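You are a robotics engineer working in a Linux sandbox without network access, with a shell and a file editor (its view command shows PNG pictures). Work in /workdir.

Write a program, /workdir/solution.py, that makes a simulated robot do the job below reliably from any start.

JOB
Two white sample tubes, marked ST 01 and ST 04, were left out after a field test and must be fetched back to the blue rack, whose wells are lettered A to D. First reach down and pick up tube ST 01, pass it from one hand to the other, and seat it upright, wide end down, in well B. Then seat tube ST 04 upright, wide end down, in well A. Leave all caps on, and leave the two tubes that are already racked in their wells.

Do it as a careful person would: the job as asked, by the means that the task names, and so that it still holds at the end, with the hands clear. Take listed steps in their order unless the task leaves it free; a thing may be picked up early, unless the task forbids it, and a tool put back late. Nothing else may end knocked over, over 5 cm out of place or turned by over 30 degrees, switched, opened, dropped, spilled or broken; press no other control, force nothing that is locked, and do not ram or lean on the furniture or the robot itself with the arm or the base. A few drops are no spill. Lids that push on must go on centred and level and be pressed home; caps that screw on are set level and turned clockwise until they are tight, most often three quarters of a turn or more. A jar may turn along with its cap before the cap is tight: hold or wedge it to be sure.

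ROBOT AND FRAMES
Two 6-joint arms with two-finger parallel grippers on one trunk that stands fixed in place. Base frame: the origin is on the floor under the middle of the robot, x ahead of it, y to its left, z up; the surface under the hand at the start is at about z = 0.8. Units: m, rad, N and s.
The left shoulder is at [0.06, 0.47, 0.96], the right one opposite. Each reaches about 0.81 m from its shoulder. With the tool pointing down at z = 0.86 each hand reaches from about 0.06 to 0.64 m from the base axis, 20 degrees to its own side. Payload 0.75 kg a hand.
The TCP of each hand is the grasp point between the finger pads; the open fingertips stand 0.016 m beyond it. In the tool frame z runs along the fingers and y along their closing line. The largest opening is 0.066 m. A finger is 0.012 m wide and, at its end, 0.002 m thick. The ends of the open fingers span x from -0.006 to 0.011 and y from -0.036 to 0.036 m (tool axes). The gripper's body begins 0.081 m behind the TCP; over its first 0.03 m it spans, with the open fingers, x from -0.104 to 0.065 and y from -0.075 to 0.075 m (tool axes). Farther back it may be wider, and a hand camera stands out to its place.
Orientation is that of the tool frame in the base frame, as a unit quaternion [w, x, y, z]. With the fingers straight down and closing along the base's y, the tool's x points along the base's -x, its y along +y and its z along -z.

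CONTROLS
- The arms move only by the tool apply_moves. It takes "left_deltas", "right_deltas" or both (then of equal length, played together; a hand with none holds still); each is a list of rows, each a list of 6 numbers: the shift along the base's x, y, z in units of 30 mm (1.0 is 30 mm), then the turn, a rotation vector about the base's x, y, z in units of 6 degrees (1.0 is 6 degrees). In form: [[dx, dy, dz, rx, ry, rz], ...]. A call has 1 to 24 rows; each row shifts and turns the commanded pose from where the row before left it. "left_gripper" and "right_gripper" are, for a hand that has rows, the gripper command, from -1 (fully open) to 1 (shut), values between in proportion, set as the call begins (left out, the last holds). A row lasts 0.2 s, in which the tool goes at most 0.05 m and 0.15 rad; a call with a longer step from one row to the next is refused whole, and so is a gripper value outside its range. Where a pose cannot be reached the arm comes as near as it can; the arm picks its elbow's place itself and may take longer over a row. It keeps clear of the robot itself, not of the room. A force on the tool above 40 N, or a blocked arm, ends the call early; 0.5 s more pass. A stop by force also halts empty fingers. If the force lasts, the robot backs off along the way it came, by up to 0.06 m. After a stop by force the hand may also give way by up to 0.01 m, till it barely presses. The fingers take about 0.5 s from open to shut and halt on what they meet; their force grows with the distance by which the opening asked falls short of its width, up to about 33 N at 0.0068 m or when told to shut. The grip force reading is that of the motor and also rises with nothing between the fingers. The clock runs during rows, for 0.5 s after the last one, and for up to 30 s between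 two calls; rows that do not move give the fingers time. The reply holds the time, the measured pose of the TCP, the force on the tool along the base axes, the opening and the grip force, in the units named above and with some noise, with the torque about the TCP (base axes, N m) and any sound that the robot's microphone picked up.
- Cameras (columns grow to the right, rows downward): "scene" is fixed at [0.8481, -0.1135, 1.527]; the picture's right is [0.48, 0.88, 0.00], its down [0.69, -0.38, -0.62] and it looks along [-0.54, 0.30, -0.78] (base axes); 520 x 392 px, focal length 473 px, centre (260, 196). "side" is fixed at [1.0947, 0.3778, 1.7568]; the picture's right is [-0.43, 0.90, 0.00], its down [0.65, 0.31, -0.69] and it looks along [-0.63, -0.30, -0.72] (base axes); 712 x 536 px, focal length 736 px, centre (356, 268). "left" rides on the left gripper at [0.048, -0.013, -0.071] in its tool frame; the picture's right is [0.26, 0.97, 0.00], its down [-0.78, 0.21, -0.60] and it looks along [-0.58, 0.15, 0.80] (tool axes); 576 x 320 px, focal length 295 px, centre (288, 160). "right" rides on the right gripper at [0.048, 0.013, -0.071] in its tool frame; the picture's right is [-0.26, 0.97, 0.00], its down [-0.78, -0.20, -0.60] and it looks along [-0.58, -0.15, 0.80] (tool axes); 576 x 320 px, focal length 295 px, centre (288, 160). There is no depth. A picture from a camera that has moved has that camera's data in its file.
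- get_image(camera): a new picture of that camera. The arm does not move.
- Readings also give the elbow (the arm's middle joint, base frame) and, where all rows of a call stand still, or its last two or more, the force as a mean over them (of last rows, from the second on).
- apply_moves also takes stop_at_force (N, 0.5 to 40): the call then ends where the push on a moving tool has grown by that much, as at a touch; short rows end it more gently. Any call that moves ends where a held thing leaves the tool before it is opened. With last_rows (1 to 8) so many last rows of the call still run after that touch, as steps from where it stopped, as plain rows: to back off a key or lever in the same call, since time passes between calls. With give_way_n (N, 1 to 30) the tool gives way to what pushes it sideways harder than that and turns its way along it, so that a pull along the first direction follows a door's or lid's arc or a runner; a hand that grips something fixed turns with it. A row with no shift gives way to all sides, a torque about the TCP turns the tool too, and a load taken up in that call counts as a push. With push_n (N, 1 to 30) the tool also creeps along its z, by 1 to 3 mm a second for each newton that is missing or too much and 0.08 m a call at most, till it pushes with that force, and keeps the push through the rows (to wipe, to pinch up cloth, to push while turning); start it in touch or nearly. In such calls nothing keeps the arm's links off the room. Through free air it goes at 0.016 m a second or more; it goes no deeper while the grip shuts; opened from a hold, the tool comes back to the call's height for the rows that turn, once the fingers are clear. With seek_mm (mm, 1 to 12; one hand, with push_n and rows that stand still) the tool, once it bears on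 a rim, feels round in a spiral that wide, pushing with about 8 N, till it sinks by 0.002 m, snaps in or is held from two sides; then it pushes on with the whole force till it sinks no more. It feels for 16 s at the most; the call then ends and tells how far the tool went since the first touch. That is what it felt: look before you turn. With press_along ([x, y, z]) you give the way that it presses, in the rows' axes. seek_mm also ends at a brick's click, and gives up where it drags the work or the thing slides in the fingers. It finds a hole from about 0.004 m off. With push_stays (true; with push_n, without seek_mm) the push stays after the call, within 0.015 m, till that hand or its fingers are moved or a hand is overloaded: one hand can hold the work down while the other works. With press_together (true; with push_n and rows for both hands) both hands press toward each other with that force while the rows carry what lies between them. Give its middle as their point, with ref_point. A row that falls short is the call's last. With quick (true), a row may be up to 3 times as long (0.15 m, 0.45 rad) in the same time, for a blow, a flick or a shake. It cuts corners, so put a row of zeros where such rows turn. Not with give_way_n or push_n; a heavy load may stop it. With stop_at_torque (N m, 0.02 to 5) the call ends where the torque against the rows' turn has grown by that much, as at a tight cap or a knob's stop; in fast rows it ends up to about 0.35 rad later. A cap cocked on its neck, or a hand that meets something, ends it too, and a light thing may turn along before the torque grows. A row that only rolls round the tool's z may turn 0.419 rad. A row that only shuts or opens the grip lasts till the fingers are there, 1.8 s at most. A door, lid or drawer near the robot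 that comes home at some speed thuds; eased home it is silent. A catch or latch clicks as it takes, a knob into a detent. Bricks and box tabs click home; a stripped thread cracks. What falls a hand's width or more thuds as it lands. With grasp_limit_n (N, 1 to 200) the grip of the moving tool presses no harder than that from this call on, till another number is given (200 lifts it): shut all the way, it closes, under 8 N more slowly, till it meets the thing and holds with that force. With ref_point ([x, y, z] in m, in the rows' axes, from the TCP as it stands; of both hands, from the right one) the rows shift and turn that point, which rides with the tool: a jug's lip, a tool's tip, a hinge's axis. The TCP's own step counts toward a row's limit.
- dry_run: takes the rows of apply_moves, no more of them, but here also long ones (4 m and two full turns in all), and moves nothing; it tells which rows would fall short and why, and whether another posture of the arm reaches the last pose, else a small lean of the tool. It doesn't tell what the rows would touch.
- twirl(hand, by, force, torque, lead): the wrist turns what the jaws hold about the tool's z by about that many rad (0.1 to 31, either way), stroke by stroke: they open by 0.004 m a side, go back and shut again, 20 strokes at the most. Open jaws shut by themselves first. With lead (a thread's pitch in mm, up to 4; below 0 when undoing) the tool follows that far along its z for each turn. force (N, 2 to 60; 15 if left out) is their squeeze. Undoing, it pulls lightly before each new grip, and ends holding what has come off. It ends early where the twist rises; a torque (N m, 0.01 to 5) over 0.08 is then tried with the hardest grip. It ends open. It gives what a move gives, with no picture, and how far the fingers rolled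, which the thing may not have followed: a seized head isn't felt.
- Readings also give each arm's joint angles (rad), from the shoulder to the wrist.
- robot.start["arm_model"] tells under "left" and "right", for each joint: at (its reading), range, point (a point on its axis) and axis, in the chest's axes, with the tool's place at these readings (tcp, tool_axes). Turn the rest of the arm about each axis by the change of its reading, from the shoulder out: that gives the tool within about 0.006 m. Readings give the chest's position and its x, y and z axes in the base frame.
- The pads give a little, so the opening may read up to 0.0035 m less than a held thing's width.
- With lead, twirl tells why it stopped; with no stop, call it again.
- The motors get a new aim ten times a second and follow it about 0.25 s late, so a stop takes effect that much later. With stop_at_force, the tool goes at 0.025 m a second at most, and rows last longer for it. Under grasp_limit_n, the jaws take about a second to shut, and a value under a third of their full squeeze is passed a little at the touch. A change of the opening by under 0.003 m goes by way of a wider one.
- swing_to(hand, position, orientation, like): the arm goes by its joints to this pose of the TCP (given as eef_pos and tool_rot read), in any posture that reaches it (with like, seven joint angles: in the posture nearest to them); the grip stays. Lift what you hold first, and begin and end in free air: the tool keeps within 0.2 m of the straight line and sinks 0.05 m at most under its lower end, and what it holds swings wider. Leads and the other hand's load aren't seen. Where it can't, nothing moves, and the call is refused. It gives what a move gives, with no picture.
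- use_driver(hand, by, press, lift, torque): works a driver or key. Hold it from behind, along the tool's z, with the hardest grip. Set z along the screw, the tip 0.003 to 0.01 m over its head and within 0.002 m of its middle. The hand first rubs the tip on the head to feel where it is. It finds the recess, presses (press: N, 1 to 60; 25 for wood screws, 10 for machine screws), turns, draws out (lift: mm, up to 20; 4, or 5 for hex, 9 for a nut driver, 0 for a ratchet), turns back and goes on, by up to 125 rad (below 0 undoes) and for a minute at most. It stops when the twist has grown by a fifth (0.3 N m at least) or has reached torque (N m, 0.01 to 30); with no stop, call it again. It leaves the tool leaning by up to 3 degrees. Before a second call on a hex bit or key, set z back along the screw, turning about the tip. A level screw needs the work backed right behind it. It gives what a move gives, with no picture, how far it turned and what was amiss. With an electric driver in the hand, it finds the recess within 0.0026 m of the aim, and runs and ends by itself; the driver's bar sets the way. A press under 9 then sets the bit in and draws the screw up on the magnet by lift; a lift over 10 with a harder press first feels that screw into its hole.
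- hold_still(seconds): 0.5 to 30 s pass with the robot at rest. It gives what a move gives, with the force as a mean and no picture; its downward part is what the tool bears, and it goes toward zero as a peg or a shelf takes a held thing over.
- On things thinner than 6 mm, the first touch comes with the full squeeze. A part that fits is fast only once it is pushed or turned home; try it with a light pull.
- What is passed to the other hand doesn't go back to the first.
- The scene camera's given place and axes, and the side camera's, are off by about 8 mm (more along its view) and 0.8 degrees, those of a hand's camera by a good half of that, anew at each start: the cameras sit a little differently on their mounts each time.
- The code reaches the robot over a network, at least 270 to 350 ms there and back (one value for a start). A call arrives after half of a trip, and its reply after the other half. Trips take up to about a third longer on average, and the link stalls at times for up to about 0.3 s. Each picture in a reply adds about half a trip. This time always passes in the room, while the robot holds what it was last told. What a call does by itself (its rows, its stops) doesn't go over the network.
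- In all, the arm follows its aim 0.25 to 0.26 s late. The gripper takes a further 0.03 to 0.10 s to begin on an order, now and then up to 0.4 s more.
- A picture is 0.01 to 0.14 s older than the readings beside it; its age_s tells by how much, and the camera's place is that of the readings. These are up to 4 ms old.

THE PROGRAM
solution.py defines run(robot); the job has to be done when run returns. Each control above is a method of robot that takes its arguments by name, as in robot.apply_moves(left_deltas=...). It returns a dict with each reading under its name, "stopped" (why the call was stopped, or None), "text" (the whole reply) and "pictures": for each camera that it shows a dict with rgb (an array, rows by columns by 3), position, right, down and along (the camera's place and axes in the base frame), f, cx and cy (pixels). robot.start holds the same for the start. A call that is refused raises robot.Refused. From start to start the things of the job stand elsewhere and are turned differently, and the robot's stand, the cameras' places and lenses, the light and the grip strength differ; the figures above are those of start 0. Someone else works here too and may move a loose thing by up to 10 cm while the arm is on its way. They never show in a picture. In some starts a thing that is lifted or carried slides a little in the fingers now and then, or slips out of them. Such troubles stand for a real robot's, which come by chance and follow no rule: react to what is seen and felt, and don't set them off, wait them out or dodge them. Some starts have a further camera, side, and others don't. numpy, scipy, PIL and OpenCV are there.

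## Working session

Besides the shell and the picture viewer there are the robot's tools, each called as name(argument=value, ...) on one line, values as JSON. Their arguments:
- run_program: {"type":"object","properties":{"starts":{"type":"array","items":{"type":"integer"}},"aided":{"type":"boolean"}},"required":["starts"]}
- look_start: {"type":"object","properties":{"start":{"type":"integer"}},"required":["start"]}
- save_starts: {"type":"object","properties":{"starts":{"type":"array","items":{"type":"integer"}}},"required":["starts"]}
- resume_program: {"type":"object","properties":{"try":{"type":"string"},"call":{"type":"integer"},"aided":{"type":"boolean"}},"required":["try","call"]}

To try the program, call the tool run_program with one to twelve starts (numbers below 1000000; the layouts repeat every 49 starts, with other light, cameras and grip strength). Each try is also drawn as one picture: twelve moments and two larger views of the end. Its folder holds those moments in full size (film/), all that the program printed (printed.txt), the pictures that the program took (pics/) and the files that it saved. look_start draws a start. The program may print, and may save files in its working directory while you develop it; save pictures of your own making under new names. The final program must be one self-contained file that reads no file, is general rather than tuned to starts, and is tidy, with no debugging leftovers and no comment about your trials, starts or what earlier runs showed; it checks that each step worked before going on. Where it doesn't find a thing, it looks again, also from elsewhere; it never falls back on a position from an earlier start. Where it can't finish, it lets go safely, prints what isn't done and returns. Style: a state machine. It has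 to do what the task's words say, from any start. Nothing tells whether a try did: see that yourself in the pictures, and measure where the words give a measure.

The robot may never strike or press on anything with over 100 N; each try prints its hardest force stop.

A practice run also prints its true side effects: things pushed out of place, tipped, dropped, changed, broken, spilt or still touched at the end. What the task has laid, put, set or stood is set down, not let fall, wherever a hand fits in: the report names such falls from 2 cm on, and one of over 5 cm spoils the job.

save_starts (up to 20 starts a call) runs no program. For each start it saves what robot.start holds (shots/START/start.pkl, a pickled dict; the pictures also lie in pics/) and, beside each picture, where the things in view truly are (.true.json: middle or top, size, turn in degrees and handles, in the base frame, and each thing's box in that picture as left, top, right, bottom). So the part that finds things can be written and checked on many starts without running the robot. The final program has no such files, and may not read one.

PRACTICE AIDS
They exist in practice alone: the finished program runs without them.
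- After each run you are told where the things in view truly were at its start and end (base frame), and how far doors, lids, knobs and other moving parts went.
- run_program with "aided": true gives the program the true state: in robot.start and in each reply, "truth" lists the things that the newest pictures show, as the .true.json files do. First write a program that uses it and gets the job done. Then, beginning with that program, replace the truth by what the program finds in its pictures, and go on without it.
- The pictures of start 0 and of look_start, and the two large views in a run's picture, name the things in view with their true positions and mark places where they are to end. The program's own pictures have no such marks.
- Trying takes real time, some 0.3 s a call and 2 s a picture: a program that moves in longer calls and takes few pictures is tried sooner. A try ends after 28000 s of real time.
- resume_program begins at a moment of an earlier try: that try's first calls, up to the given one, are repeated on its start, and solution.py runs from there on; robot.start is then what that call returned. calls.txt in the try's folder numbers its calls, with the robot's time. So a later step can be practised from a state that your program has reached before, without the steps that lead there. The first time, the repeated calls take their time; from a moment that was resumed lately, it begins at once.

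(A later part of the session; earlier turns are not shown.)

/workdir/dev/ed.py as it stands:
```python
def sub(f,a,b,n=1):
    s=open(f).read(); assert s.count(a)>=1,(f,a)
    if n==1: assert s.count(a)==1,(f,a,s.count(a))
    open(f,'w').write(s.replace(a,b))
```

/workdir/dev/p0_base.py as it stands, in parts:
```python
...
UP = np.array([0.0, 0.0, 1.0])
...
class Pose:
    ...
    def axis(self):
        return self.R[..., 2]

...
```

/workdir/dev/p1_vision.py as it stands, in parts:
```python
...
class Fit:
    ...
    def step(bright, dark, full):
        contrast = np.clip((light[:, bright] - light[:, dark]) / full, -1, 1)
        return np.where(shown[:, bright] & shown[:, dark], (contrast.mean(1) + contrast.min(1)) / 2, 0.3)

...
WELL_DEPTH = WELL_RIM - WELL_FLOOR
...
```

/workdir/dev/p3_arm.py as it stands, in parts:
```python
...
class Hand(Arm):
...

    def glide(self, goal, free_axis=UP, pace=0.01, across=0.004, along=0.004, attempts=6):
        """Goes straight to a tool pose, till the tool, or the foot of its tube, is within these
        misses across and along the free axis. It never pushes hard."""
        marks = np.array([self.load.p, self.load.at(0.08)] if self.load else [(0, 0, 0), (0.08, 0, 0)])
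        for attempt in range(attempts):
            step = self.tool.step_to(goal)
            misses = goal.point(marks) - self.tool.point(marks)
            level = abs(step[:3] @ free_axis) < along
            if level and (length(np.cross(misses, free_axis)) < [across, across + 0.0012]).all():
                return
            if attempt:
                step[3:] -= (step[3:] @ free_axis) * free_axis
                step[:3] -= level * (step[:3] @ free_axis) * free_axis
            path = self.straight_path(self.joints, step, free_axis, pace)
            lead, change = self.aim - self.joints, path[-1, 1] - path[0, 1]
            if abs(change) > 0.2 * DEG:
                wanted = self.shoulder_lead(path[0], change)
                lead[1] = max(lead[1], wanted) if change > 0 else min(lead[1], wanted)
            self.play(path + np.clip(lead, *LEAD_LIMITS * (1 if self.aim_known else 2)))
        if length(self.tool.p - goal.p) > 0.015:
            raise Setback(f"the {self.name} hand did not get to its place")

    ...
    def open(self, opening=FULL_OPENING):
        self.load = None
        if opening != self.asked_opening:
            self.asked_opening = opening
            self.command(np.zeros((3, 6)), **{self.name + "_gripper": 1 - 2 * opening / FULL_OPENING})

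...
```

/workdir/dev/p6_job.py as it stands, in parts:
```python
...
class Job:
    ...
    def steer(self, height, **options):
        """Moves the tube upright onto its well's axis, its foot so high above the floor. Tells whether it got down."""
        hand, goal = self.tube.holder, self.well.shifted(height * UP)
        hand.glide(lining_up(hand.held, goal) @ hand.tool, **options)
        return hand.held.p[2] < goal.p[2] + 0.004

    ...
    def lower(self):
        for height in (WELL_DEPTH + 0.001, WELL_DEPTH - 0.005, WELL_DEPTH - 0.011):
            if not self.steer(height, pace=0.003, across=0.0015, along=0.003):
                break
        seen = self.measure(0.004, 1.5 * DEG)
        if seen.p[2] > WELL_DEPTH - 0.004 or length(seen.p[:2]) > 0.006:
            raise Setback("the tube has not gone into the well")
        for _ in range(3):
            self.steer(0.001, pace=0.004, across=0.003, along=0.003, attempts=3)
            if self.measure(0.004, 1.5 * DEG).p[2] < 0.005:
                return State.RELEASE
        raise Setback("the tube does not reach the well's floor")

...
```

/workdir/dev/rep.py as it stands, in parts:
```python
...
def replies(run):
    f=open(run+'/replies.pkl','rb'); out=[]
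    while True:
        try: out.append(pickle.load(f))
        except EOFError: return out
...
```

```bash
cd /workdir; cat dev/p4_plan.py dev/p5_world.py
```

```text
# ------------------------------------------------------------- choosing postures

STAND_OFF = 0.085


def side_grip(height, pitch, depth):
    """The tool, in a tube's frame, that holds it at this height with the fingers pitched down;
    the tube's axis passes so deep behind the TCP."""
    axes = about(1, pitch) @ LEVEL_TOOL
    return Pose(height * UP - axes @ [0.003, 0, -depth], axes)


def side_grips(height_costs, pitches, depth=0.003):
    """Grips, each with a cost, among those that keep the cap off the gripper's body."""
    return [(side_grip(height, pitch * DEG, depth), cost + 0.015 * abs(pitch - 22))
            for (height, cost), pitch in itertools.product(height_costs.items(), pitches)
            if (TUBE_LENGTH - height) * np.sin(pitch * DEG) < 0.055]


def squared(grip):
    """The grip, turned about the tube so that the fingers close along the tube frame's y."""
    return Pose(R=about(2, np.arctan2(grip.R[0, 1], grip.R[1, 1]))) @ grip


def backward(tools, tube):
    """The direction in which the hand draws away from a tube."""
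    return unit(np.cross(tube.axis, tools.R[..., 1]))


def posture_costs(hand, tools, shifts, obstacles, opening=FULL_OPENING, loaded=False):
    """How awkward each of a row of tool poses is, together with these shifts of it."""
    joints = hand.solve(tools)
    postures = [joints] + [hand.solve(tools.shifted(shift), joints) for shift in shifts]
    stretch = np.array([hand.stretch(tools.shifted(shift)) for shift in [0, *shifts]])
    costs = (0.3 * np.abs(joints[:, 3]) + 0.1 * np.abs(joints[:, 5])
             + 0.5 * np.max([np.abs(other - joints)[:, 3] for other in postures], 0)
             + 25 * np.maximum(stretch.max(0) - 0.56, 0) + 10 * np.maximum(0.25 - stretch.min(0), 0)
             + np.max([hand.dislike(posture) for posture in postures], 0))
    costs[np.isnan(costs)] = np.inf
    rows = np.isfinite(costs)
    if rows.any():
        gaps = np.min([hand.gaps(joints[rows], obstacles, HOLDING_OPENING, loaded)]
                      + [hand.gaps(posture[rows], obstacles, opening, loaded) for posture in postures], 0)
        nearness = np.maximum(0.055 - gaps, 0) ** 2
        costs[rows] += np.where(gaps.min(1) > 0.002, 800 * nearness.max(1) + 150 * nearness.sum(1), np.inf)
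    return costs


def best_stance(hand, tube, grip, obstacles, opening, rise=0.05 * UP):
    """The best side from which to have a tube in this grip: its cost and the tool's pose."""
    tools = tube @ Pose(R=about(2, np.arange(0, 360, 4) * DEG)) @ squared(grip)
    back = STAND_OFF * backward(tools, tube)
    costs = posture_costs(hand, tools, [back / 2, back, rise], obstacles, opening)
    return costs.min(), tools[np.argmin(costs)]


def best_grasp(hand, tube, grips, obstacles):
    """The cost, the tool's pose and the opening of the best grasp with one of these grips."""
    best = np.inf, None, None
    for opening, surcharge in ((FULL_OPENING, 0), (NARROW_OPENING, 1.5)):
        for grip, cost in grips:
            if cost + surcharge < best[0]:
                more, tool = best_stance(hand, tube, grip, obstacles, opening)
                best = min(best, (cost + surcharge + more, tool, opening), key=lambda grasp: grasp[0])
    return best


def crowding(feet, others):
    """A cost for having a tube's foot near these other places."""
    gaps = cdist(feet[:, :2], np.array(others)[:, :2]).min(1)
    return np.where(gaps > 0.07, 8 * np.maximum(0.15 - gaps, 0), np.inf)


def meeting_place(giver, taker_grip, obstacles, others):
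    """The giver's tool pose for passing its tube on: low, roomy and easy for both arms; or None."""
    taker, count = giver.other, 1500
    feet = RANDOM.uniform([0.28, -0.18, TABLE_Z + 0.04], [0.52, 0.18, TABLE_Z + 0.26], (count, 3))
    across = np.arctan2(*(taker.shoulder - giver.shoulder)[1::-1])
    headings = across + RANDOM.uniform(-40, 40, count) * DEG
    costs, tools = 4 * feet[:, 2] + crowding(feet, others), {}
    for hand, grip, heading in ((giver, squared(giver.load.inverse()), headings),
                                (taker, taker_grip, headings + np.pi + RANDOM.uniform(-35, 35, count) * DEG)):
        tools[hand] = Pose(feet, about(2, heading)) @ grip
        costs += posture_costs(hand, tools[hand], [STAND_OFF * backward(tools[hand], Pose())], obstacles,
                               loaded=hand is giver)
    return tools[giver][np.argmin(costs)] if np.isfinite(costs.min()) else None


def standing_place(hand, obstacles, others):
    """The tool's pose for standing its tube on the table between the arms; or None."""
    count = 2000
    feet = RANDOM.uniform([0.28, -0.15, TABLE_Z], [0.42, 0.25, TABLE_Z], (count, 3))
    tools = Pose(feet, about(2, RANDOM.uniform(-np.pi, np.pi, count))) @ squared(hand.load.inverse())
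    costs = (3 * crowding(feet, others) + 3 * np.abs(feet[:, 1])
             + posture_costs(hand, tools, [0.06 * UP, STAND_OFF * backward(tools, Pose())], obstacles))
    return tools[np.argmin(costs)] if np.isfinite(costs.min()) else None


def lookouts(hand, points, appeal, obstacles, blockers):
    """Tool poses, best first, in which the hand's camera sees these points.

    appeal rates a row of places for the camera; blockers are spheres that it cannot see through.
    """
    count, sample = 12000, hand.open_view
    axes = (about(2, RANDOM.uniform(-np.pi, np.pi, count)) @ about(1, RANDOM.uniform(35, 115, count) * DEG)
            @ about(0, RANDOM.normal(0, 20, count) * DEG) @ LEVEL_TOOL)
    aims = sample.rays(RANDOM.uniform([0.7, 0.35], [1.4, 1.3], (count, 2)) * sample.centre) @ sample.camera.R
    tools = Pose(points.mean(0), axes) @ hand.mount.shifted(-hand.mount.p) @ Pose(
        -aims * RANDOM.uniform(0.16, 0.45, (count, 1))) @ hand.mount.inverse()
    joints = hand.solve(tools)
    rows = np.isfinite(joints[:, 0]) & (tools.p[:, 2] > TABLE_Z + 0.17) & (tools.p[:, 0] > WORK_AREA[0, 0])
    if not rows.any():
        return tools[rows]
    joints, tools = joints[rows], tools[rows]
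    cameras = tools @ hand.mount
    pixels = sample.project(sample.camera.point(cameras.local(points).reshape(-1, 3)))
    in_view = np.mean([sample.sample(pixels + nudge)[1] for nudge in ((20, 0), (-20, 0), (0, 20), (0, -20))], 0)
    scores = (appeal(cameras.p) + 10 * in_view.reshape(len(joints), -1).mean(1) - hand.dislike(joints)
              - 0.8 * length((joints - hand.joints) * JOINT_WEIGHTS) - 0.15 * np.abs(joints[:, [3, 5]]).sum(1)
              - 15 * np.maximum(hand.stretch(tools) - 0.56, 0) - 0.6 * ramp(0.4 - np.abs(joints[:, 4]), 0.2))
    best = np.argsort(-scores)[:400]
    sights = np.linspace(cameras.p[best, None], points, 16, axis=2)
    blocked = (cdist(sights.reshape(-1, 3), blockers[:, :3]) < blockers[:, 3] + 0.008).any(1)
    gaps = hand.clearance(joints[best], obstacles)
    scores = scores[best] - 4 * blocked.reshape(sights.shape[:3]).any(2).mean(1) - 60 * np.maximum(0.06 - gaps, 0)
    order = np.argsort(-scores)
    return tools[best[order[gaps[order] > 0.035][:4]]]

# -------------------------------------------------------------------- the world

SIDES = about(2, np.arange(0, 360, 10) * DEG)[..., 0]
TRUNK_SPHERES = rod((0, 0, 0.85), (0, 0, 1.5), 0.05, 12)
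TUBE_TOPS = TUBE_LENGTH + WELL_FLOOR
RACK_MARKS = np.array([(0, 0.1, 0.03), (0, -0.1, 0.03), (0.03, 0, 0)])
FAR_OFF = np.array([0, 0, -100])
SEARCH_PATCHES = [np.array([x, y, TABLE_Z]) for x in (0.36, 0.62) for y in (-0.26, 0, 0.26, 0.48)]


class Tube:
    """A tube: where it is, what it is called and what has been done with it."""

    def __init__(self):
        self.resting, self.holder, self.lost = Pose(FAR_OFF), None, True
        self.name, self.receiver, self.set_down = None, None, False
        self.votes = dict.fromkeys(DIGIT_STROKES, 0.0)
        self.sides_seen = np.zeros(len(SIDES), bool)

    @property
    def pose(self):
        return self.holder.held if self.holder else self.resting

    @property
    def middle(self):
        return self.pose.at(TUBE_MIDDLE)

    def sides_facing(self, eyes):
        """For each of a row of camera places, the sides of the tube on which it could read a label."""
        sights = self.pose.local(eyes) - LABEL_HEIGHT * UP
        return unit(sights * [1, 1, 0]) @ SIDES.T > np.cos(45 * DEG)

    def note_label(self, view, seen):
        reading = read_label(view, seen)
        if reading and reading[0]:
            self.votes[reading[0]] += reading[1]
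        elif reading:
            self.sides_seen |= self.sides_facing(view.camera.p[None])[0]


class World:
    """What is known of the rack, the tubes and the cameras, and the ways to find out more."""

    def __init__(self, robot):
        self.robot = robot
        self.hands = left, right = Hand(robot, "left"), Hand(robot, "right")
        left.other, right.other = right, left
        self.fixed = {name: View(picture).camera for name, picture in sorted(robot.start["pictures"].items())
                      if name not in ("left", "right")}
        self.rack = None
        self.tubes = [Tube(), Tube()]   # those that were left out
        self.racked = [Tube(), Tube()]  # those in the occupied wells
        self.unsure = True              # whether something may stand where nothing is known

    def resting(self, but=None):
        """The tubes that are at a known place and in no hand."""
        return [tube for tube in self.tubes + self.racked if not (tube.lost or tube.holder or tube is but)]

    def lost(self):
        return [tube for tube in self.tubes if tube.lost]

    def well_holding(self, pose):
        """The letter of the well that the foot of a tube in this pose is in, if any."""
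        for letter in WELL_Y if self.rack else "":
            foot = well_pose(self.rack, letter).local(pose.p)
            if length(foot[:2]) < 0.013 and -0.015 < foot[2] < WELL_DEPTH - 0.003:
                return letter
        return None

    # Pictures.

    def picture(self, camera):
        return self.robot.get_image(camera=camera)["pictures"][camera]

    def fixed_views(self):
        """New views of the fixed cameras, each taken only when it is asked for."""
        for name, camera in self.fixed.items():
            view = View(self.picture(name))
            view.camera = camera
            yield view

    def hand_view(self, hand):
        return hand.view(self.picture(hand.name))

    def arm_spheres(self, view, but=None):
        return np.vstack([hand.spheres(hand.joints, loaded=not (but and but.holder is hand))
                          for hand in self.hands if hand is not view.hand])

    def unblocked(self, view, target, but=None):
        """The view, masked where an arm or a tube is in front of the target point."""
        parts = [placed(tube.pose, TUBE_SPHERES[1:]) for tube in self.resting(but)]
        return view.without(np.vstack([self.arm_spheres(view, but)] + parts), target)

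    def view_of(self, view, tube):
        """The view, masked where something is in front of this tube."""
        view, letter = self.unblocked(view, tube.pose.at(0.15), tube), self.well_holding(tube.pose)
        if letter:
            hide_near_wall(view, well_pose(self.rack, letter))
        return view

    # What is in the way.

    def things(self, but=None):
        """Spheres that cover the table, the robot's trunk, the rack and the resting tubes."""
        table = [(0.45, 0, TABLE_Z + self.unsure * TUBE_TOPS - 1000, 1000)]
        shoulders = [rod(hand.shoulder - 0.12 * UP, hand.shoulder, 0.075, 3) for hand in self.hands]
        tubes = [placed(tube.pose, TUBE_SPHERES) for tube in self.resting(but)]
        return np.vstack([table, TRUNK_SPHERES, *shoulders, *tubes] + (
            [placed(self.rack, RACK_SPHERES)] if self.rack else []))

    def obstacles(self, hand, but=None):
        """All that this hand has to keep clear of, except for one tube."""
        other = hand.other
        return np.vstack([self.things(but), rod(other.shoulder, other.links(other.joints)[0], 0.05, 6),
                          other.spheres(other.joints, loaded=not (but and but.holder))])

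    def taken_places(self):
        return [tube.middle for tube in self.resting()] + [well_pose(self.rack, letter).p for letter in WELL_Y]

    # Going places.

    def go(self, hand, tools):
        """Takes the hand to the first of these tool poses to which there is a clear way."""
        for goal in hand.solve(tools):
            corners = hand.route(goal, self.obstacles(hand)) if np.isfinite(goal).all() else None
            if corners is not None:
                for start, end in zip(corners, corners[1:]):
                    self.walk(hand, start, end)
                return True
        return False

    def walk(self, hand, start, end):
        """Goes between two joint positions, with a look before each stretch that passes low by a tube."""
        stops = np.linspace(start, end, int(hand.span(start, end)[0] / 0.1) + 2)
        for i in range(len(stops) - 1):
            if hand.lowest(stops[i + 1]) < TUBE_TOPS and any(
                    hand.clearance(stops[i + 1, None], placed(tube.pose, TUBE_SPHERES)) < 0.1
                    for tube in self.resting()):
                if i:
                    hand.travel(stops[i])
                self.watch()
        hand.travel(end)

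    def bring(self, hand, tool):
        """Takes the hand to this tool pose, with the other one out of the way if need be."""
        tools = Pose(tool.p[None], tool.R)
        if not (self.go(hand, tools) or not hand.other.load and self.park(hand.other) and self.go(hand, tools)):
            hand.shun(hand.solve(tools))
            raise Setback(f"there is no clear way for the {hand.name} hand")

    def park(self, hand):
        """Takes the hand up and aside, near to its own shoulder."""
        inward = -np.sign(hand.shoulder[1])
        tools = Pose(hand.shoulder + [[0.3, 0.08 * inward, 0.17], [0.28, 0, 0.22], [0.3, 0, 0.29]],
                     about(2, 15 * DEG * inward) @ about(1, 60 * DEG) @ LEVEL_TOOL)
        return length(hand.tool.p - tools.p).min() < 0.04 or self.go(hand, tools)

    def withdraw(self, hand):
        """Draws a hand straight up to above the tubes, or else back, where that way is clear."""
        rise = max(TUBE_TOPS + 0.035 - hand.lowest(hand.joints), 0) * UP
        back = STAND_OFF * backward(hand.tool, Pose())
        for shift in (rise, rise / 2, rise / 4) if hand.load else (rise, rise + back, rise / 2 + back, back):
            path = hand.solve(hand.tool.shifted(np.linspace(0 * shift, shift, 12)), hand.joints)
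            if np.isfinite(path).all():
                gaps = hand.clearance(path, self.obstacles(hand))
                if gaps.min() > min(gaps[0], 0.02) - 0.005 and (hand.load or gaps[-1] > 0.025):
                    hand.glide(hand.tool.shifted(shift), across=0.008, along=0.008)
                    return

    def look_at(self, hand, points, appeal, but=None, keep_off=np.zeros((0, 4))):
        """Takes the hand to where its camera has a good view of these points."""
        blockers = self.obstacles(hand, but)
        return self.go(hand, lookouts(hand, points, appeal, np.vstack([self.obstacles(hand), keep_off]),
                                      blockers[blockers[:, 2] > TABLE_Z + 0.05]))

    # Finding things anywhere.

    def survey(self):
        """Finds the rack and each tube that no hand holds."""
        for tube in self.tubes:
            if tube.holder and not tube.holder.load:
                tube.resting, tube.holder = self.settled(Pose((*tube.holder.tool.p[:2], TABLE_Z))), None
            tube.lost = not tube.holder
        self.unsure, rack_found = True, False
        for views in self.survey_views():
            rack_found = rack_found or self.find_rack(views)
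            if rack_found and self.find_tubes(views):
                self.unsure = False
                return
        raise Setback("a tube is not to be seen" if rack_found else "the rack is not to be seen")

    def survey_views(self):
        """Sets of views: as things are, with the hands aside, and with a hand over each part of the table."""
        yield list(self.fixed_views())
        for hand in self.hands:
            self.park(hand)
        yield list(self.fixed_views())
        for patch in sorted(SEARCH_PATCHES, key=lambda patch: min(length(patch - t.middle) for t in self.lost())):
            hand = min(self.hands, key=lambda hand: bool(hand.load) + length(hand.shoulder - patch))
            points = patch + np.vstack([0.12 * SIDES[::6], 0.12 * UP])
            if self.park(hand.other) and self.look_at(hand, points, lambda eyes: 3 * unit(eyes - patch)[:, 2]):
                yield [*self.fixed_views(), self.glance(hand)]

    def find_rack(self, views):
        """Looks for the rack anywhere in these views, and ties the fixed cameras among them to it."""
        leaders = []
        for view in views:
            fits = [fit for fit in search_rack(view.without(self.arm_spheres(view), FAR_OFF))
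                    if not self.rack or fit.pose.R[:, 0] @ self.rack.R[:, 0] > 0]
            leaders += sorted(fits, key=lambda fit: fit.merit)[-1:]
        if not leaders:
            return False
        marks = max(leaders, key=lambda fit: fit.merit).pose.point(RACK_MARKS)
        poses = [fit.pose for fit in leaders if length(fit.pose.point(RACK_MARKS) - marks).max() < 0.06]
        x, y, _ = np.mean([pose.p for pose in poses], 0)
        forward = np.mean([pose.R[:, 0] for pose in poses], 0)
        letters = [self.well_holding(tube.resting) for tube in self.tubes] + OCCUPIED
        rack = Pose((x, y, TABLE_Z), about(2, np.arctan2(forward[1], forward[0])))
        if not self.rack or length(rack.point(RACK_MARKS) - self.rack.point(RACK_MARKS)).max() > 0.006:
            self.rack = rack
        for tube, letter in zip(self.tubes + self.racked, letters):
            if letter:
                tube.resting = well_pose(self.rack, letter)
        for tube in self.racked:
            tube.lost = False
        for name, view in zip(self.fixed, views):
            if self.tie_to_rack(view, view.camera.p, 0.012, 0.5 * DEG):
                self.fixed[name] = view.camera
        return True

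    def find_tubes(self, views):
        """Looks for the lost tubes: where they were, standing elsewhere, and fallen. Tells whether all are found."""
        for tube in self.lost():
            tube.lost = not any(self.stays(view, tube) for view in views)
        if self.lost():
            fits = [fit for view in views for fit in standing_tubes(view.without(self.arm_spheres(view), FAR_OFF))]
            while self.lost() and self.claim(fits):
                pass
        while self.lost() and self.claim(
                [fit for view in views for fit in fallen_tubes(self.unblocked(view, FAR_OFF))]):
            pass
        return not self.lost()

    def claim(self, fits):
        """Takes the best sighting that is of no known tube for the lost tube that was nearest to it."""
        def gap(fit, pose):
            return length(fit.pose.at(TUBE_MIDDLE) - pose.at(TUBE_MIDDLE))

        fits = [fit for fit in fits if all(gap(fit, tube.pose) > 0.035 for tube in self.resting())]
        if fits:
            best = max(fits, key=lambda fit: fit.merit + 0.2 * sum(gap(fit, other.pose) < 0.03 for other in fits))
            tube = min(self.lost(), key=lambda tube: gap(best, tube.pose))
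            tube.resting, tube.lost = self.settled(best.pose), False
        return bool(fits)

    def settled(self, pose):
        """A tube that is seen upright in a well stands on the well's floor."""
        letter = self.well_holding(pose)
        return well_pose(self.rack, letter) if letter and pose.axis[2] > 0.99 else pose

    # Finding things near where they are expected.

    def stays(self, view, tube):
        """Whether a view shows a tube in its place; None if too much of that is hidden."""
        view = self.view_of(view, tube)
        if view.look(tube.pose.at(np.linspace(0.05, 0.19, 15)))[1].mean() < 0.8:
            return None
        fit = fit_tube([view], tube.middle, tube.pose.axis, slack_of(0.004, DEG), tube.pose)
        return bool(fit.merit > 1.1 and length(fit.pose.at(TUBE_MIDDLE) - tube.middle) < 0.012)

    def watch(self):
        """Makes sure, as far as the fixed cameras show it, that no tube and the rack have not been moved."""
        doubts = {tube: None for tube in self.resting(self.racked[1])}
        for view in self.fixed_views():
            for tube in list(doubts):
                verdict = self.stays(view, tube)
                if verdict:
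                    del doubts[tube]
                elif verdict is False:
                    doubts[tube] = False
            if not doubts:
                return
        if False in doubts.values():
            raise Setback("something is no longer in its place")

    def tie_to_rack(self, view, pivot, shift, tilt):
        """Corrects a view's camera by where it shows the rack; tells how many of the rack's edges it shows."""
        fit = fit_rack(self.unblocked(view, self.rack.p), self.rack, pivot, shift, tilt)
        if fit:
            if view.hand:
                view.hand.correct(fit.pose, self.rack, RACK_MARKS)
            view.camera = self.rack @ fit.pose.inverse() @ view.camera
        return fit.found if fit else 0

    def glance(self, hand):
        """A hand's view; both are corrected by the rack where that is well in the picture."""
        view = self.hand_view(hand)
        if self.rack and view.look(np.array([well_pose(self.rack, letter).p for letter in WELL_Y]))[1].all():
            self.tie_to_rack(view, view.camera.p, 0.012, 2.5 * DEG)
        return view

    def spot(self, views, tube, shift, tilt):
        """Where these views show a tube: near its expected place or else farther off. None if they do not."""
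        views = [self.view_of(view, tube) for view in views]
        for wider in (1, 2.5):
            fit = track_tube(views, tube.pose, wider * shift, wider * tilt)
            if fit:
                middle = fit.pose.at(TUBE_MIDDLE)
                if all(length(middle - other.middle) > min(length(middle - tube.middle), 0.04)
                       for other in self.resting(tube)):
                    return fit.pose
        return None

    def sight(self, view, tube, shift, tilt):
        """Learns from a view of a tube its label and the flaws of the hand that took it. Tells whether it is there."""
        seen = self.spot([view], tube, shift, tilt)
        if seen and not tube.name:
            tube.note_label(self.view_of(view, tube), seen)
        if seen and view.hand:
            view.hand.correct(seen, tube.pose, TUBE_MARKS)
            view.camera = view.hand.tool @ view.hand.mount
        return bool(seen)

    def read_labels(self, view):
        for tube in self.tubes:
            if view.look(tube.pose.at(LABEL_HEIGHT)[None])[1].all():
                self.sight(view, tube, *((0.015, 3 * DEG) if view.hand else (0.004, 0.5 * DEG)))

    def name_tubes(self):
        """Names both tubes once the labels read so far leave no doubt."""
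        names = list(DIGIT_STROKES)
        first, second = (tube.votes[names[0]] - tube.votes[names[1]] for tube in self.tubes)
        if abs(first - second) >= 1:
            for tube, name in zip(self.tubes, names if first > second else names[::-1]):
                tube.name = name
        return self.tubes[0].name is not None

    def check_grip(self, tube):
        """Notes where the fixed cameras show a held tube."""
        views = list(self.fixed_views())
        for chosen in subsets(views):
            seen = self.spot(chosen, tube, 0.01, 4 * DEG)
            if seen:
                tube.holder.note_load(seen)
                return

    def measure_at_rack(self, tube, observer, shift, tilt):
        """Finds a tube relative to the rack, from as many cameras as agree on it."""
        close_up = self.hand_view(observer)
        tied = self.tie_to_rack(close_up, close_up.camera.p, 0.004, 0.7 * DEG)
        views = [view for view in self.fixed_views()
                 if self.tie_to_rack(view, self.rack.p, (0.005, 0.005, 0.002), np.array([0.2, 0.2, 1.5]) * DEG)]
        for chosen in subsets([close_up] + views):
            seen = (len(chosen) > 1 or tied and close_up in chosen) and self.spot(chosen, tube, shift, tilt)
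            if seen:
                return seen
        raise Setback("the tube cannot be made out at the rack")
```

```bash
cd /workdir; cat dev/debug.py; cat dev/build.sh; ls runs | tail -30; ls runs/013_start30; grep -n "" runs/013_start30/log.txt | sed -n '1,400p' | grep -n -i -E "LOWER|ALIGN|SETBACK|measure|RELEASE" | tail -50
```

```text
# ---- dev hooks (not part of the final program)
import pickle as _pk, time as _time, traceback as _tb
_LOG=open('log.txt','w'); _S=dict(truth=None,t=0,n=0,pics=0,job=None,k=0,truths=[],state='')
def _log(*a): print('%6.1f #%d'%(_S['t'],_S['n']),*a,file=_LOG,flush=True)
def _mm(v): return np.round(np.asarray(v)*1000,1).tolist()
def _dg(v): return np.round(np.asarray(v)/DEG,1).tolist()
class _Proxy:
    def __init__(s,r):
        s.r=r; s.start=dict(r.start); s.Refused=r.Refused; _S['truth']=r.start.get('truth'); s.rec=open('replies.pkl','wb')
        if _OPT.get('noside'): s.start['pictures']={k:v for k,v in s.start['pictures'].items() if k!='side'}
        _pk.dump(s.start,s.rec)
    def __getattr__(s,name):
        def call(**kw):
            try: r=getattr(s.r,name)(**kw)
            except s.r.Refused as e: _log('REFUSED',name,e,_dg(kw.get('like',0))); raise
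            _S['n']+=1; _S['t']=r.get('t',_S['t']); _pk.dump((name,kw,r if name=='get_image' else {k:v for k,v in r.items() if k!='pictures'}),s.rec); s.rec.flush()
            if name=='get_image':
                _S['pics']+=1
                if r.get('truth'):
                    _S['truth']=r['truth']
                    if kw['camera'] in ('scene','side'):
                        now=[(t['centre'],t.get('tilt')) for t in r['truth'] if t['name'] in('sample tube','blue tube rack')]
                        new=[x for x in now if all(length(np.subtract(x[0],y))>.004 for y in _S['truths'])]
                        _S['truths']+=[x[0] for x in new]
                        if new: _log('  truth new',new)
            for l in r.get('text','').split('\n'):
                if 'out of reach' in l or 'sound' in l or 'heard' in l: _log('TEXT',l)
            if r.get('stopped'): _log('STOPPED',r['stopped'])
            if 'sound' in r and r['sound']: _log('SOUND',r['sound'])
            return r
        return call
def _true_tubes():
    return [t for t in (_S['truth'] or []) if t['name']=='sample tube']
def _wrap(cls,name,after):
    f=getattr(cls,name)
    def g(self,*a,**k):
        T=_time.process_time(); r=f(self,*a,**k); after(self,r,_time.process_time()-T,*a,**k); return r
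    setattr(cls,name,g)
_DROPS=list(_OPT.get('drop',[]))
for _st in State:
    if _st is not State.DONE:
        def _mk(name):
            f=getattr(Job,name)
            def g(self):
                _log('==',name.upper(),self.hand and self.hand.name,self.tube and self.tube.name)
                try:
                    if _DROPS and _DROPS[0]==name and self.tube and self.tube.holder:
                        _DROPS.pop(0); h=self.tube.holder; _log('TEST DROP')
                        h.robot.apply_moves(**{h.name+'_deltas':[[0]*6]*5,h.name+'_gripper':-1.0})
                        h.robot.apply_moves(**{h.name+'_deltas':[[0]*6]*5,h.name+'_gripper':1.0})
                    return f(self)
                except Setback as e: _log('!! SETBACK',e); raise
            setattr(Job,name,g)
        _mk(_st.name.lower())
_tt=track_tube
def track_tube(views,expected,shift,tilt):
    f=_tt(views,expected,shift,tilt); _S['k']+=1
    _pk.dump(dict(views=[(v.image.astype(np.uint8),v.camera.p,v.camera.R,v.f,v.centre) for v in views],expected=(expected.p,expected.R),shift=shift,tilt=tilt,got=f and (f.pose.p,f.pose.R),truth=_S['truth']),open('trk%03d.pkl'%_S['k'],'wb'))
    _log('  track',_S['k'],''.join(v.hand.name[0] if v.hand else 'F' for v in views),f and ('like %.2f %d/%d'%(f.likeness,f.found,f.in_sight),_mm(f.pose.at(.125)-expected.at(.125)),_dg(f.pose.axis-expected.axis)))
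    return f
_rl=read_label
def read_label(v,p):
    r=_rl(v,p); _log('  label',np.round(p.p,2),r); return r
def _after_measure(self,r,T,tube,*a):
    well=well_pose(self.rack,ORDERS[tube.name])
    s=well.inverse()@r; tr=''; W=[t for t in _S['truth'] or [] if t['name']=='rack well '+ORDERS[tube.name]]
    if W and _true_tubes():
        w=np.array(W[0]['top']); t=min(_true_tubes(),key=lambda t:length(np.array(t['centre'])-w-s.at(.095))); tr=('TRUE c',_mm(np.array(t['centre'])-w-.095*UP),'tilt',t['tilt'],'ft',t['foot_top_z'])
    _log('  measure foot',_mm(s.p),'c',_mm(s.at(.095)-.095*UP),'tilt',_dg(s.axis[:2]),*tr)
_wrap(World,'measure_at_rack',_after_measure)
_fr=fit_rack
def fit_rack(v,rack,*a):
    r=_fr(v,rack,*a); np.size(a[1])>1 and a[1][0]>.01 or _log('  rack',v.hand.name if v.hand else 'F',r and (r.found,r.in_sight,_mm(r.pose.p-rack.p))); return r
_wrap(World,'survey',lambda s,r,T,*a: _log('  stock',np.round(s.rack.p,3),[(t.name,np.round(t.pose.p,3).tolist(),np.round(t.pose.axis,2).tolist()) for t in s.tubes],[(t['centre'],t['tilt']) for t in _true_tubes() if t['centre'][2]<.9]))
_wrap(World,'stays',lambda s,r,T,v,t: r or _log('  stays',r,t.name,np.round(t.pose.p,3),'cam',np.round(v.camera.p,2)))
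_wrap(Hand,'correct',lambda s,r,T,*a: _log('  error',s.name,_mm(s.tool.p-s.read.p),_dg(turn_vector(s.tool.R@s.read.R.T)),'misfit',_mm(s.misfit.p)))
_wrap(Hand,'route',lambda s,r,T,g,o: _log('  route',s.name,None if r is None else len(r),'cpu %.1f'%T,'q',_dg(g),'p',np.round(s.tool_at(g).p,3)))
_wrap(Hand,'travel',lambda s,r,T,c: _log('  arrived',s.name,'miss',_mm(s.tool_at(c).p-s.tool.p),'dq',_dg(c-s.joints)))
_wrap(Hand,'glide',lambda s,r,T,g,*a,**k: _log('  glided',s.name,'lead',_dg(s.aim-s.joints),'miss',_mm(g.p-s.tool.p),_dg(s.tool.step_to(g)[3:])))
_wrap(Hand,'close',lambda s,r,T: _log('  closed',s.name,s.opening))
def _grip(h):
    g=squared(h.load.inverse()); return 'h %.1f off %s pitch %.1f roll %.1f'%(g.p[2]*1000,_mm(g.p[:2]),np.arcsin(-g.R[2,2])/DEG,np.arcsin(g.R[2,1])/DEG)
_wrap(World,'check_grip',lambda s,r,T,t: _log('  grip',t.holder.name,_grip(t.holder),t.holder.opening))
def run(robot):
    T=_time.time(); p=_Proxy(robot)
    try: Job(p).run()
    except Exception: _log(_tb.format_exc()); print(_tb.format_exc()[-600:])
    _log('END real %.0f cpu %.0f pics %d'%(_time.time()-T,_time.process_time(),_S['pics']))
#!/bin/bash
# build.sh [dev [opts]] : writes solution.py
cd /workdir
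python - "$@" <<'PY'
import glob,sys
parts=[open(f).read().strip('\n') for f in sorted(glob.glob('dev/p[0-9]_*.py'))]
s='\n\n\n'.join(parts)+'\n'
if len(sys.argv)>1: s+='_OPT=dict(%s)\n'%(sys.argv[2] if len(sys.argv)>2 else '')+open('dev/debug.py').read()
open('solution.py','w').write(s)
PY
python -m py_compile solution.py && wc -l solution.py
011_start16
011_start17
011_start18
011_start24
012_start13
012_start14
012_start16
012_start37
012_start41
012_start43
013_start14
013_start26
013_start27
013_start28
013_start29
013_start30
013_start31
013_start32
013_start33
013_start34
calls.txt
film
film.png
log.txt
pics
printed.txt
replies.pkl
solution.py
trk001.pkl
trk002.pkl
trk003.pkl
trk004.pkl
trk005.pkl
trk006.pkl
trk007.pkl
trk008.pkl
trk009.pkl
trk010.pkl
trk011.pkl
trk012.pkl
trk013.pkl
trk014.pkl
trk015.pkl
trk016.pkl
trk017.pkl
trk018.pkl
trk019.pkl
trk020.pkl
trk021.pkl
trk022.pkl
trk023.pkl
trk024.pkl
trk025.pkl
trk026.pkl
trk027.pkl
trk028.pkl
trk029.pkl
trk030.pkl
trk031.pkl
trk032.pkl
trk033.pkl
trk034.pkl
trk035.pkl
trk036.pkl
trk037.pkl
trk038.pkl
trk039.pkl
128:128: 146.3 #92 == ALIGN right ST 01
134:134: 146.3 #95   measure foot [-6.6, 10.1, 67.3] c [-2.9, 11.5, 67.2] tilt [2.3, 0.9] TRUE c [-3.0, 12.0, 66.0] tilt 3 ft [0.873, 1.066]
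143:143: 152.0 #99   measure foot [-1.9, 1.3, 49.5] c [-1.3, 1.2, 49.5] tilt [0.3, -0.1] TRUE c [-1.0, 1.0, 49.0] tilt 1 ft [0.857, 1.048]
152:152: 156.5 #103   measure foot [0.4, 0.0, 33.4] c [0.5, 0.4, 33.4] tilt [0.1, 0.3] TRUE c [1.0, 0.0, 33.0] tilt 0 ft [0.841, 1.031]
154:154: 156.5 #103 == LOWER right ST 01
164:164: 169.5 #112   measure foot [-0.1, 1.0, 19.7] c [-0.5, 0.6, 19.7] tilt [-0.2, -0.2] TRUE c [0.0, 1.0, 19.0] tilt 0 ft [0.827, 1.018]
173:173: 175.8 #116   measure foot [0.8, 0.8, 0.6] c [0.3, 1.3, 0.6] tilt [-0.3, 0.3] TRUE c [1.0, 2.0, -0.0] tilt 0 ft [0.808, 0.999]
175:175: 175.8 #116 == RELEASE right ST 01
183:183: 188.3 #124   measure foot [0.7, 1.2, 0.5] c [0.3, 1.2, 0.5] tilt [-0.3, 0.0] TRUE c [1.0, 1.0, -0.0] tilt 0 ft [0.808, 0.998]
240:240: 266.0 #171 == ALIGN left ST 04
246:246: 266.0 #174   measure foot [-1.9, 14.3, 67.8] c [-1.8, 12.3, 67.7] tilt [0.0, -1.2] TRUE c [-3.0, 13.0, 65.0] tilt 1 ft [0.873, 1.064]
255:255: 274.3 #179   measure foot [1.0, -0.2, 51.4] c [0.2, -0.2, 51.4] tilt [-0.5, 0.0] TRUE c [0.0, 0.0, 50.0] tilt 0 ft [0.858, 1.048]
264:264: 282.0 #185   measure foot [-1.0, -0.1, 33.6] c [-0.7, -0.1, 33.6] tilt [0.1, 0.0] TRUE c [-1.0, 0.0, 33.0] tilt 0 ft [0.84, 1.031]
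266:266: 282.0 #185 == LOWER left ST 04
274:274: 295.7 #194   measure foot [1.8, -2.0, 31.9] c [2.3, -1.2, 31.9] tilt [0.3, 0.5] TRUE c [1.0, 0.0, 30.0] tilt 1 ft [0.838, 1.029]
276:276: 295.7 #194 !! SETBACK the tube has not gone into the well
301:301: 323.4 #207 == ALIGN left ST 04
307:307: 323.4 #210   measure foot [-2.1, 13.1, 68.7] c [-2.0, 11.8, 68.7] tilt [0.1, -0.8] TRUE c [-3.0, 13.0, 66.0] tilt 1 ft [0.873, 1.064]
315:315: 331.2 #215   measure foot [-0.2, -0.7, 53.9] c [-0.3, -0.1, 53.9] tilt [-0.1, 0.4] TRUE c [-1.0, 0.0, 52.0] tilt 1 ft [0.86, 1.05]
323:323: 339.2 #221   measure foot [-0.6, -0.0, 36.7] c [-0.9, -0.0, 36.7] tilt [-0.2, -0.0] TRUE c [-1.0, 0.0, 36.0] tilt 0 ft [0.844, 1.034]
325:325: 339.2 #221 == LOWER left ST 04
335:335: 357.8 #233   measure foot [1.8, -0.2, 19.9] c [1.0, -0.0, 19.9] tilt [-0.4, 0.1] TRUE c [0.0, 0.0, 19.0] tilt 0 ft [0.826, 1.017]
344:344: 363.1 #237   measure foot [1.2, -0.4, 2.7] c [1.4, -0.3, 2.7] tilt [0.1, 0.0] TRUE c [1.0, 0.0, 1.0] tilt 0 ft [0.808, 0.999]
346:346: 363.1 #237 == RELEASE left ST 04
354:354: 378.2 #246   measure foot [1.3, -0.3, 2.5] c [1.1, -0.9, 2.5] tilt [-0.2, -0.4] TRUE c [0.0, -1.0, -0.0] tilt 0 ft [0.808, 0.998]
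```

```bash
cd /workdir; sed -n 256,300p runs/013_start30/log.txt; sed -n 316,345p runs/013_start30/log.txt; python - <<'E'
import pickle,numpy as np
f=open('runs/013_start30/replies.pkl','rb'); pickle.load(f); n=0
while True:
    try: name,kw,r=pickle.load(f)
    except EOFError: break
    n+=1
    if 178<=n<=196 or 219<=n<=236:
        if name!='get_image':
            rows=np.array(kw.get('left_deltas',[[0]*6])); print(n,name,len(rows),np.round(rows.sum(0)*[30,30,30,6,6,6],1),r['left_eef_pos'],r['left_ft_force'],r['left_joint angles'])
E
```

```text
 274.3 #179   error left [2.2, 5.8, 3.8] [0.6, -0.8, -0.2] misfit [-0.4, -0.5, -0.1]
 282.0 #182   glided left lead [-0.1, -3.6, 0.7, 0.8, 0.2, -0.4] miss [0.1, 0.7, 2.3] [-0.0, -0.2, 0.1]
 282.0 #183   rack right (66, 78, [-0.2, -0.0, -0.1])
 282.0 #183   error right [4.0, 6.1, 1.8] [-0.8, 0.0, 1.5] misfit [-1.8, -1.5, -0.9]
 282.0 #184   truth new [([0.583, -0.016, 0.935], 0)]
 282.0 #184   rack F (80, 86, [-0.1, -0.0, -0.3])
 282.0 #185   rack F (81, 95, [0.2, -0.1, 0.1])
 282.0 #185   track 31 rFF ('like 0.64 87/104', [-0.6, 0.6, -1.0], [-0.0, 0.1, 0.0])
 282.0 #185   measure foot [-1.0, -0.1, 33.6] c [-0.7, -0.1, 33.6] tilt [0.1, 0.0] TRUE c [-1.0, 0.0, 33.0] tilt 0 ft [0.84, 1.031]
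 282.0 #185   error left [1.7, 6.4, 2.8] [0.5, -0.9, -0.3] misfit [0.4, -0.5, -0.4]
 282.0 #185 == LOWER left ST 04
 282.0 #185   glided left lead [-0.1, -3.6, 0.7, 0.8, 0.2, -0.4] miss [0.6, 0.0, -2.6] [0.0, -0.1, 0.0]
 295.7 #191   glided left lead [0.1, -3.3, -0.1, 0.5, -0.0, -0.2] miss [-1.3, 0.4, -6.3] [0.3, 0.7, -0.1]
 295.7 #192   rack right (68, 78, [0.2, 0.0, -0.0])
 295.7 #192   error right [4.1, 6.2, 2.0] [-0.8, 0.1, 1.5] misfit [-1.9, -1.4, -1.0]
 295.7 #193   rack F (76, 84, [-0.1, -0.0, -0.4])
 295.7 #194   rack F (77, 90, [0.4, -0.1, 0.5])
 295.7 #194   track 32 rFF ('like 0.61 87/104', [1.1, -0.5, 0.6], [0.9, 0.1, 0.0])
 295.7 #194   measure foot [1.8, -2.0, 31.9] c [2.3, -1.2, 31.9] tilt [0.3, 0.5] TRUE c [1.0, 0.0, 30.0] tilt 1 ft [0.838, 1.029]
 295.7 #194   error left [2.8, 5.9, 3.4] [0.4, 0.1, -0.2] misfit [-0.2, 0.3, 0.2]
 295.7 #194 !! SETBACK the tube has not gone into the well
 295.7 #194 == DRAW_BACK left ST 04
 301.4 #195   glided right lead [0.0, -2.1, -1.1, -0.0, 0.4, -0.0] miss [0.5, 0.5, 1.2] [-0.3, -0.3, -0.0]
 304.9 #196   glided left lead [0.1, -3.4, -0.7, 0.4, -0.1, -0.2] miss [-0.1, -0.5, 6.9] [-0.4, -0.7, -0.2]
 304.9 #196 == SURVEY left ST 04
 304.9 #197   truth new [([0.585, -0.016, 1.032], 1)]
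 304.9 #198   rack F (101, 115, [0.1, 0.0, 0.1])
 304.9 #198   rack F (106, 124, [0.4, -0.1, 0.7])
 304.9 #198   stock [ 0.585 -0.108  0.8  ] [('ST 01', [0.585, -0.075, 0.808], [0.0, 0.0, 1.0]), ('ST 04', [0.585, -0.01, 0.938], [0.02, 0.0, 1.0])] []
 304.9 #198 == CHOOSE left ST 04
 304.9 #198 == HOVER left ST 04
 304.9 #198   route left 2 cpu 0.0 q [31.2, 38.1, 46.5, 64.6, 44.6, -67.4] p [0.577 0.016 1.144]
 313.2 #199   arrived left miss [1.6, 1.0, 1.3] dq [-0.1, -0.0, 0.1, 0.3, -0.3, 0.1]
 313.2 #200   truth new [([0.573, 0.013, 1.11], 1)]
 313.2 #201   track 33 FF ('like 0.63 69/76', [0.6, -0.2, 1.4], [-0.1, -0.3, -0.0])
 313.2 #201   error left [2.9, 5.6, 4.3] [0.3, -0.6, -0.3] misfit [-0.1, 0.0, 0.0]
 313.2 #201   grip left h 126.0 off [2.9, -0.5] pitch 13.4 roll 0.3 0.0144
 313.2 #201   route left 2 cpu 0.0 q [31.1, 48.0, 54.4, 83.3, 43.7, -93.6] p [ 0.586 -0.     1.009]
 317.9 #203   arrived left miss [-0.0, 1.0, 4.4] dq [-0.1, -0.4, 0.3, 0.6, -0.1, 0.1]
 320.7 #205   arrived left miss [2.1, 1.1, 3.8] dq [-0.2, -0.2, -0.2, 0.2, -0.1, 0.3]
 320.7 #205 == OBSERVE left ST 04
 320.7 #205   route right 2 cpu 0.0 q [49.3, 28.9, 66.7, -6.6, 70.4, 39.9] p [ 0.434 -0.065  0.973]
 323.4 #206   arrived right miss [0.8, 1.6, -0.6] dq [0.1, 0.1, -0.0, -0.0, -0.2, -0.1]
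 323.4 #207   rack right (60, 75, [0.7, -0.2, -1.2])
 323.4 #207   error right [5.7, 7.2, 5.1] [-0.9, 0.7, 1.5] misfit [-4.2, -0.4, -2.6]
 331.2 #215   error left [2.3, 6.1, 4.6] [0.2, -1.0, -0.2] misfit [-0.4, -0.3, -0.3]
 339.2 #218   glided left lead [0.0, -3.5, 0.2, 0.5, 0.1, 0.1] miss [0.2, 0.4, -1.8] [-0.1, 0.3, 0.0]
 339.2 #219   rack right (56, 65, [0.0, -0.4, -0.0])
 339.2 #219   error right [6.4, 7.3, 5.6] [-0.9, 1.0, 1.5] misfit [-4.4, -0.4, -2.7]
 339.2 #220   rack F (83, 88, [-0.1, -0.0, -0.3])
 339.2 #221   rack F (81, 96, [-0.0, -0.0, -0.3])
 339.2 #221   track 36 rFF ('like 0.55 85/99', [-0.9, 0.4, -2.0], [0.1, 0.1, 0.0])
 339.2 #221   measure foot [-0.6, -0.0, 36.7] c [-0.9, -0.0, 36.7] tilt [-0.2, -0.0] TRUE c [-1.0, 0.0, 36.0] tilt 0 ft [0.844, 1.034]
 339.2 #221   error left [1.4, 6.5, 2.6] [0.1, -0.9, -0.1] misfit [1.0, -0.6, -0.3]
 339.2 #221 == LOWER left ST 04
 347.5 #224   glided left lead [-0.1, -3.4, -0.7, 0.6, 0.2, -0.3] miss [0.1, -0.5, 0.4] [-0.2, -0.2, 0.1]
 352.2 #227   glided left lead [-0.1, -3.5, 0.0, 0.1, 0.1, 0.4] miss [-0.7, 0.3, -1.5] [0.3, 0.1, -0.0]
 357.8 #230   glided left lead [0.1, -3.4, -0.5, 0.5, 0.0, -0.0] miss [0.0, -0.5, 0.1] [0.0, 0.1, 0.1]
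 357.8 #231   rack right (46, 53, [0.1, 0.3, -0.1])
 357.8 #231   error right [6.0, 6.8, 5.5] [-0.9, 0.9, 1.5] misfit [-3.8, -0.7, -2.6]
 357.8 #232   truth new [([0.584, -0.015, 0.921], 0)]
 357.8 #232   rack F (78, 87, [0.0, -0.0, 0.0])
 357.8 #233   rack F (73, 87, [-0.1, 0.0, -0.2])
 357.8 #233   track 37 rFF ('like 0.60 66/79', [0.8, -0.5, 1.0], [-0.3, 0.1, -0.0])
 357.8 #233   measure foot [1.8, -0.2, 19.9] c [1.0, -0.0, 19.9] tilt [-0.4, 0.1] TRUE c [0.0, 0.0, 19.0] tilt 0 ft [0.826, 1.017]
 357.8 #233   error left [2.2, 6.1, 3.6] [0.1, -1.2, -0.1] misfit [-0.1, 0.0, 0.1]
 363.1 #234   glided left lead [0.0, -0.4, 0.0, 0.6, 0.1, -0.0] miss [-1.3, 0.8, -1.7] [0.2, 0.3, -0.1]
 363.1 #235   rack right (48, 56, [0.1, 0.0, -0.1])
 363.1 #235   error right [5.7, 6.7, 5.4] [-0.8, 0.8, 1.5] misfit [-3.4, -0.7, -2.5]
 363.1 #236   truth new [([0.585, -0.016, 0.904], 0)]
 363.1 #236   rack F (74, 81, [-0.0, -0.0, -0.1])
 363.1 #237   rack F (75, 88, [0.0, -0.0, 0.0])
 363.1 #237   track 38 rFF ('like 0.62 68/81', [0.1, 0.5, -0.0], [0.4, -0.1, 0.0])
 363.1 #237   measure foot [1.2, -0.4, 2.7] c [1.4, -0.3, 2.7] tilt [0.1, 0.0] TRUE c [1.0, 0.0, 1.0] tilt 0 ft [0.808, 0.999]
 363.1 #237   error left [2.4, 6.5, 3.5] [0.2, -0.9, -0.1] misfit [0.0, 0.1, -0.2]
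180 apply_moves 4 [  2.3  -1.3 -50.6   1.6   3.   -0.1] [0.5848, -0.0195, 0.968] [6.2, -3.2, 4.2] [0.56, 0.929, 0.0, 0.913, 1.531, 0.747, -1.728]
181 apply_moves 3 [-2.2  2.3 29.2 -1.2 -1.5 -0. ] [0.5842, -0.019, 0.9656] [25.6, -16.8, -6.6] [0.56, 0.929, 0.0, 0.918, 1.527, 0.747, -1.716]
182 apply_moves 3 [-0.5  1.1 -0.1 -0.  -0.2 -0.1] [0.5836, -0.0186, 0.9649] [26.0, -17.7, -6.8] [0.56, 0.925, 0.0, 0.923, 1.531, 0.749, -1.723]
186 apply_moves 5 [  1.9  -0.7 -48.4   1.7   2.6  -0. ] [0.5833, -0.0183, 0.949] [5.4, -3.2, 4.8] [0.56, 0.946, 0.0, 0.934, 1.553, 0.749, -1.751]
187 apply_moves 5 [ 0.2  0.2 36.9 -1.5 -2.7  0. ] [0.5835, -0.0173, 0.9486] [3.3, -2.2, -8.5] [0.559, 0.944, 0.0, 0.935, 1.546, 0.749, -1.747]
188 apply_moves 5 [ 0.3 -1.   7.7 -0.5 -0.8  0. ] [0.5837, -0.0176, 0.9541] [-1.7, 0.9, -8.2] [0.559, 0.939, 0.0, 0.934, 1.552, 0.749, -1.751]
189 apply_moves 3 [  1.6  -1.6 -37.9   1.5   2.3  -0. ] [0.5844, -0.018, 0.9488] [-22.3, 13.9, 2.5] [0.559, 0.951, 0.0, 0.929, 1.555, 0.749, -1.758]
190 apply_moves 5 [-1.2  0.1 36.5 -1.4 -2.3  0. ] [0.5849, -0.0186, 0.9524] [-2.0, 1.6, -8.4] [0.559, 0.949, 0.0, 0.92, 1.546, 0.749, -1.747]
191 apply_moves 4 [-0.9  0.2  3.8 -0.2 -0.2 -0. ] [0.5855, -0.019, 0.9626] [24.2, -13.5, -7.2] [0.559, 0.935, 0.0, 0.918, 1.55, 0.749, -1.751]
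195 apply_moves 1 [0 0 0 0 0 0] [0.5849, -0.0191, 0.9643] [16.3, -9.6, -6.3] [0.56, 0.932, 0.0, 0.92, 1.552, 0.749, -1.751]
196 apply_moves 13 [-5.300e+00  3.200e+00  1.042e+02 -1.000e-01 -0.000e+00  2.000e-01] [0.5851, -0.0185, 1.061] [-3.3, 0.9, -9.9] [0.56, 0.85, 0.0, 0.747, 1.274, 0.787, -1.365]
222 apply_moves 4 [  2.5  -0.9 -44.7   1.7   2.9   0. ] [0.5833, -0.0187, 0.9545] [-4.1, 2.2, 3.8] [0.56, 0.939, 0.0, 0.925, 1.522, 0.745, -1.717]
223 apply_moves 5 [ 0.1  0.7 37.6 -1.6 -2.7  0. ] [0.5837, -0.018, 0.9546] [2.5, -2.2, -7.4] [0.56, 0.937, 0.0, 0.923, 1.517, 0.745, -1.71]
224 apply_moves 5 [ 0.3 -0.4  7.9 -0.5 -0.8  0. ] [0.5844, -0.0182, 0.962] [-1.5, 1.3, -8.0] [0.56, 0.93, 0.0, 0.918, 1.517, 0.745, -1.712]
225 apply_moves 4 [  1.6  -1.4 -43.2   1.4   2.4  -0. ] [0.5852, -0.0189, 0.9523] [-14.9, 9.1, 3.1] [0.56, 0.949, 0.0, 0.916, 1.538, 0.745, -1.742]
226 apply_moves 4 [-1.6  0.8 32.3 -1.4 -1.9 -0. ] [0.5853, -0.0191, 0.9578] [21.6, -14.1, -8.3] [0.56, 0.941, 0.0, 0.916, 1.538, 0.745, -1.738]
227 apply_moves 3 [-0.8  0.4 -0.1  0.3  0.3  0. ] [0.5852, -0.019, 0.958] [22.6, -14.6, -7.9] [0.56, 0.941, 0.0, 0.918, 1.538, 0.747, -1.737]
228 apply_moves 5 [  0.3  -0.3 -45.6   1.9   2.8  -0. ] [0.5838, -0.0179, 0.9431] [-3.4, 1.2, 3.5] [0.559, 0.955, 0.0, 0.929, 1.538, 0.747, -1.742]
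229 apply_moves 5 [ 0.1 -0.4 37.  -1.9 -2.8 -0. ] [0.5843, -0.0181, 0.9451] [9.7, -6.4, -8.3] [0.559, 0.953, 0.0, 0.929, 1.545, 0.747, -1.749]
230 apply_moves 4 [-0.1 -0.4  5.4 -0.3 -0.6 -0. ] [0.5845, -0.0182, 0.9504] [10.1, -6.3, -6.7] [0.559, 0.948, 0.0, 0.929, 1.553, 0.747, -1.761]
234 apply_moves 7 [  0.2  -0.6 -56.6   1.7   3.   -0. ] [0.585, -0.019, 0.9332] [5.9, -2.6, 4.3] [0.56, 0.977, 0.0, 0.93, 1.587, 0.747, -1.805]
```

```bash
cd /workdir/dev; python - <<'E'
from ed import sub
sub('p3_arm.py','''    def glide(self, goal, free_axis=UP, pace=0.01, across=0.004, along=0.004, attempts=6):
        """Goes straight to a tool pose, till the tool, or the foot of its tube, is within these
        misses across and along the free axis. It never pushes hard."""''','''    def glide(self, goal, free_axis=UP, pace=0.01, across=0.004, along=0.004, deeper=0, attempts=6):
        """Goes straight to a tool pose, till the tool, or the foot of its tube, is within these
        misses across and along the free axis, or so much deeper. It never pushes hard."""''')
sub('p3_arm.py','level = abs(step[:3] @ free_axis) < along','level = -along < step[:3] @ free_axis < along + deeper')
sub('p6_job.py','if not self.steer(height, pace=0.003, across=0.0015, along=0.003):','if not self.steer(height, pace=0.003, across=0.0015, along=0.003, deeper=WELL_DEPTH):')
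sub('p6_job.py','self.steer(0.001, pace=0.004, across=0.003, along=0.003, attempts=3)','self.steer(0.001, pace=0.004, across=0.003, along=0.003, deeper=0.003, attempts=3)')
E
./build.sh dev 'noside=1'
```

```text
2004 solution.py
```

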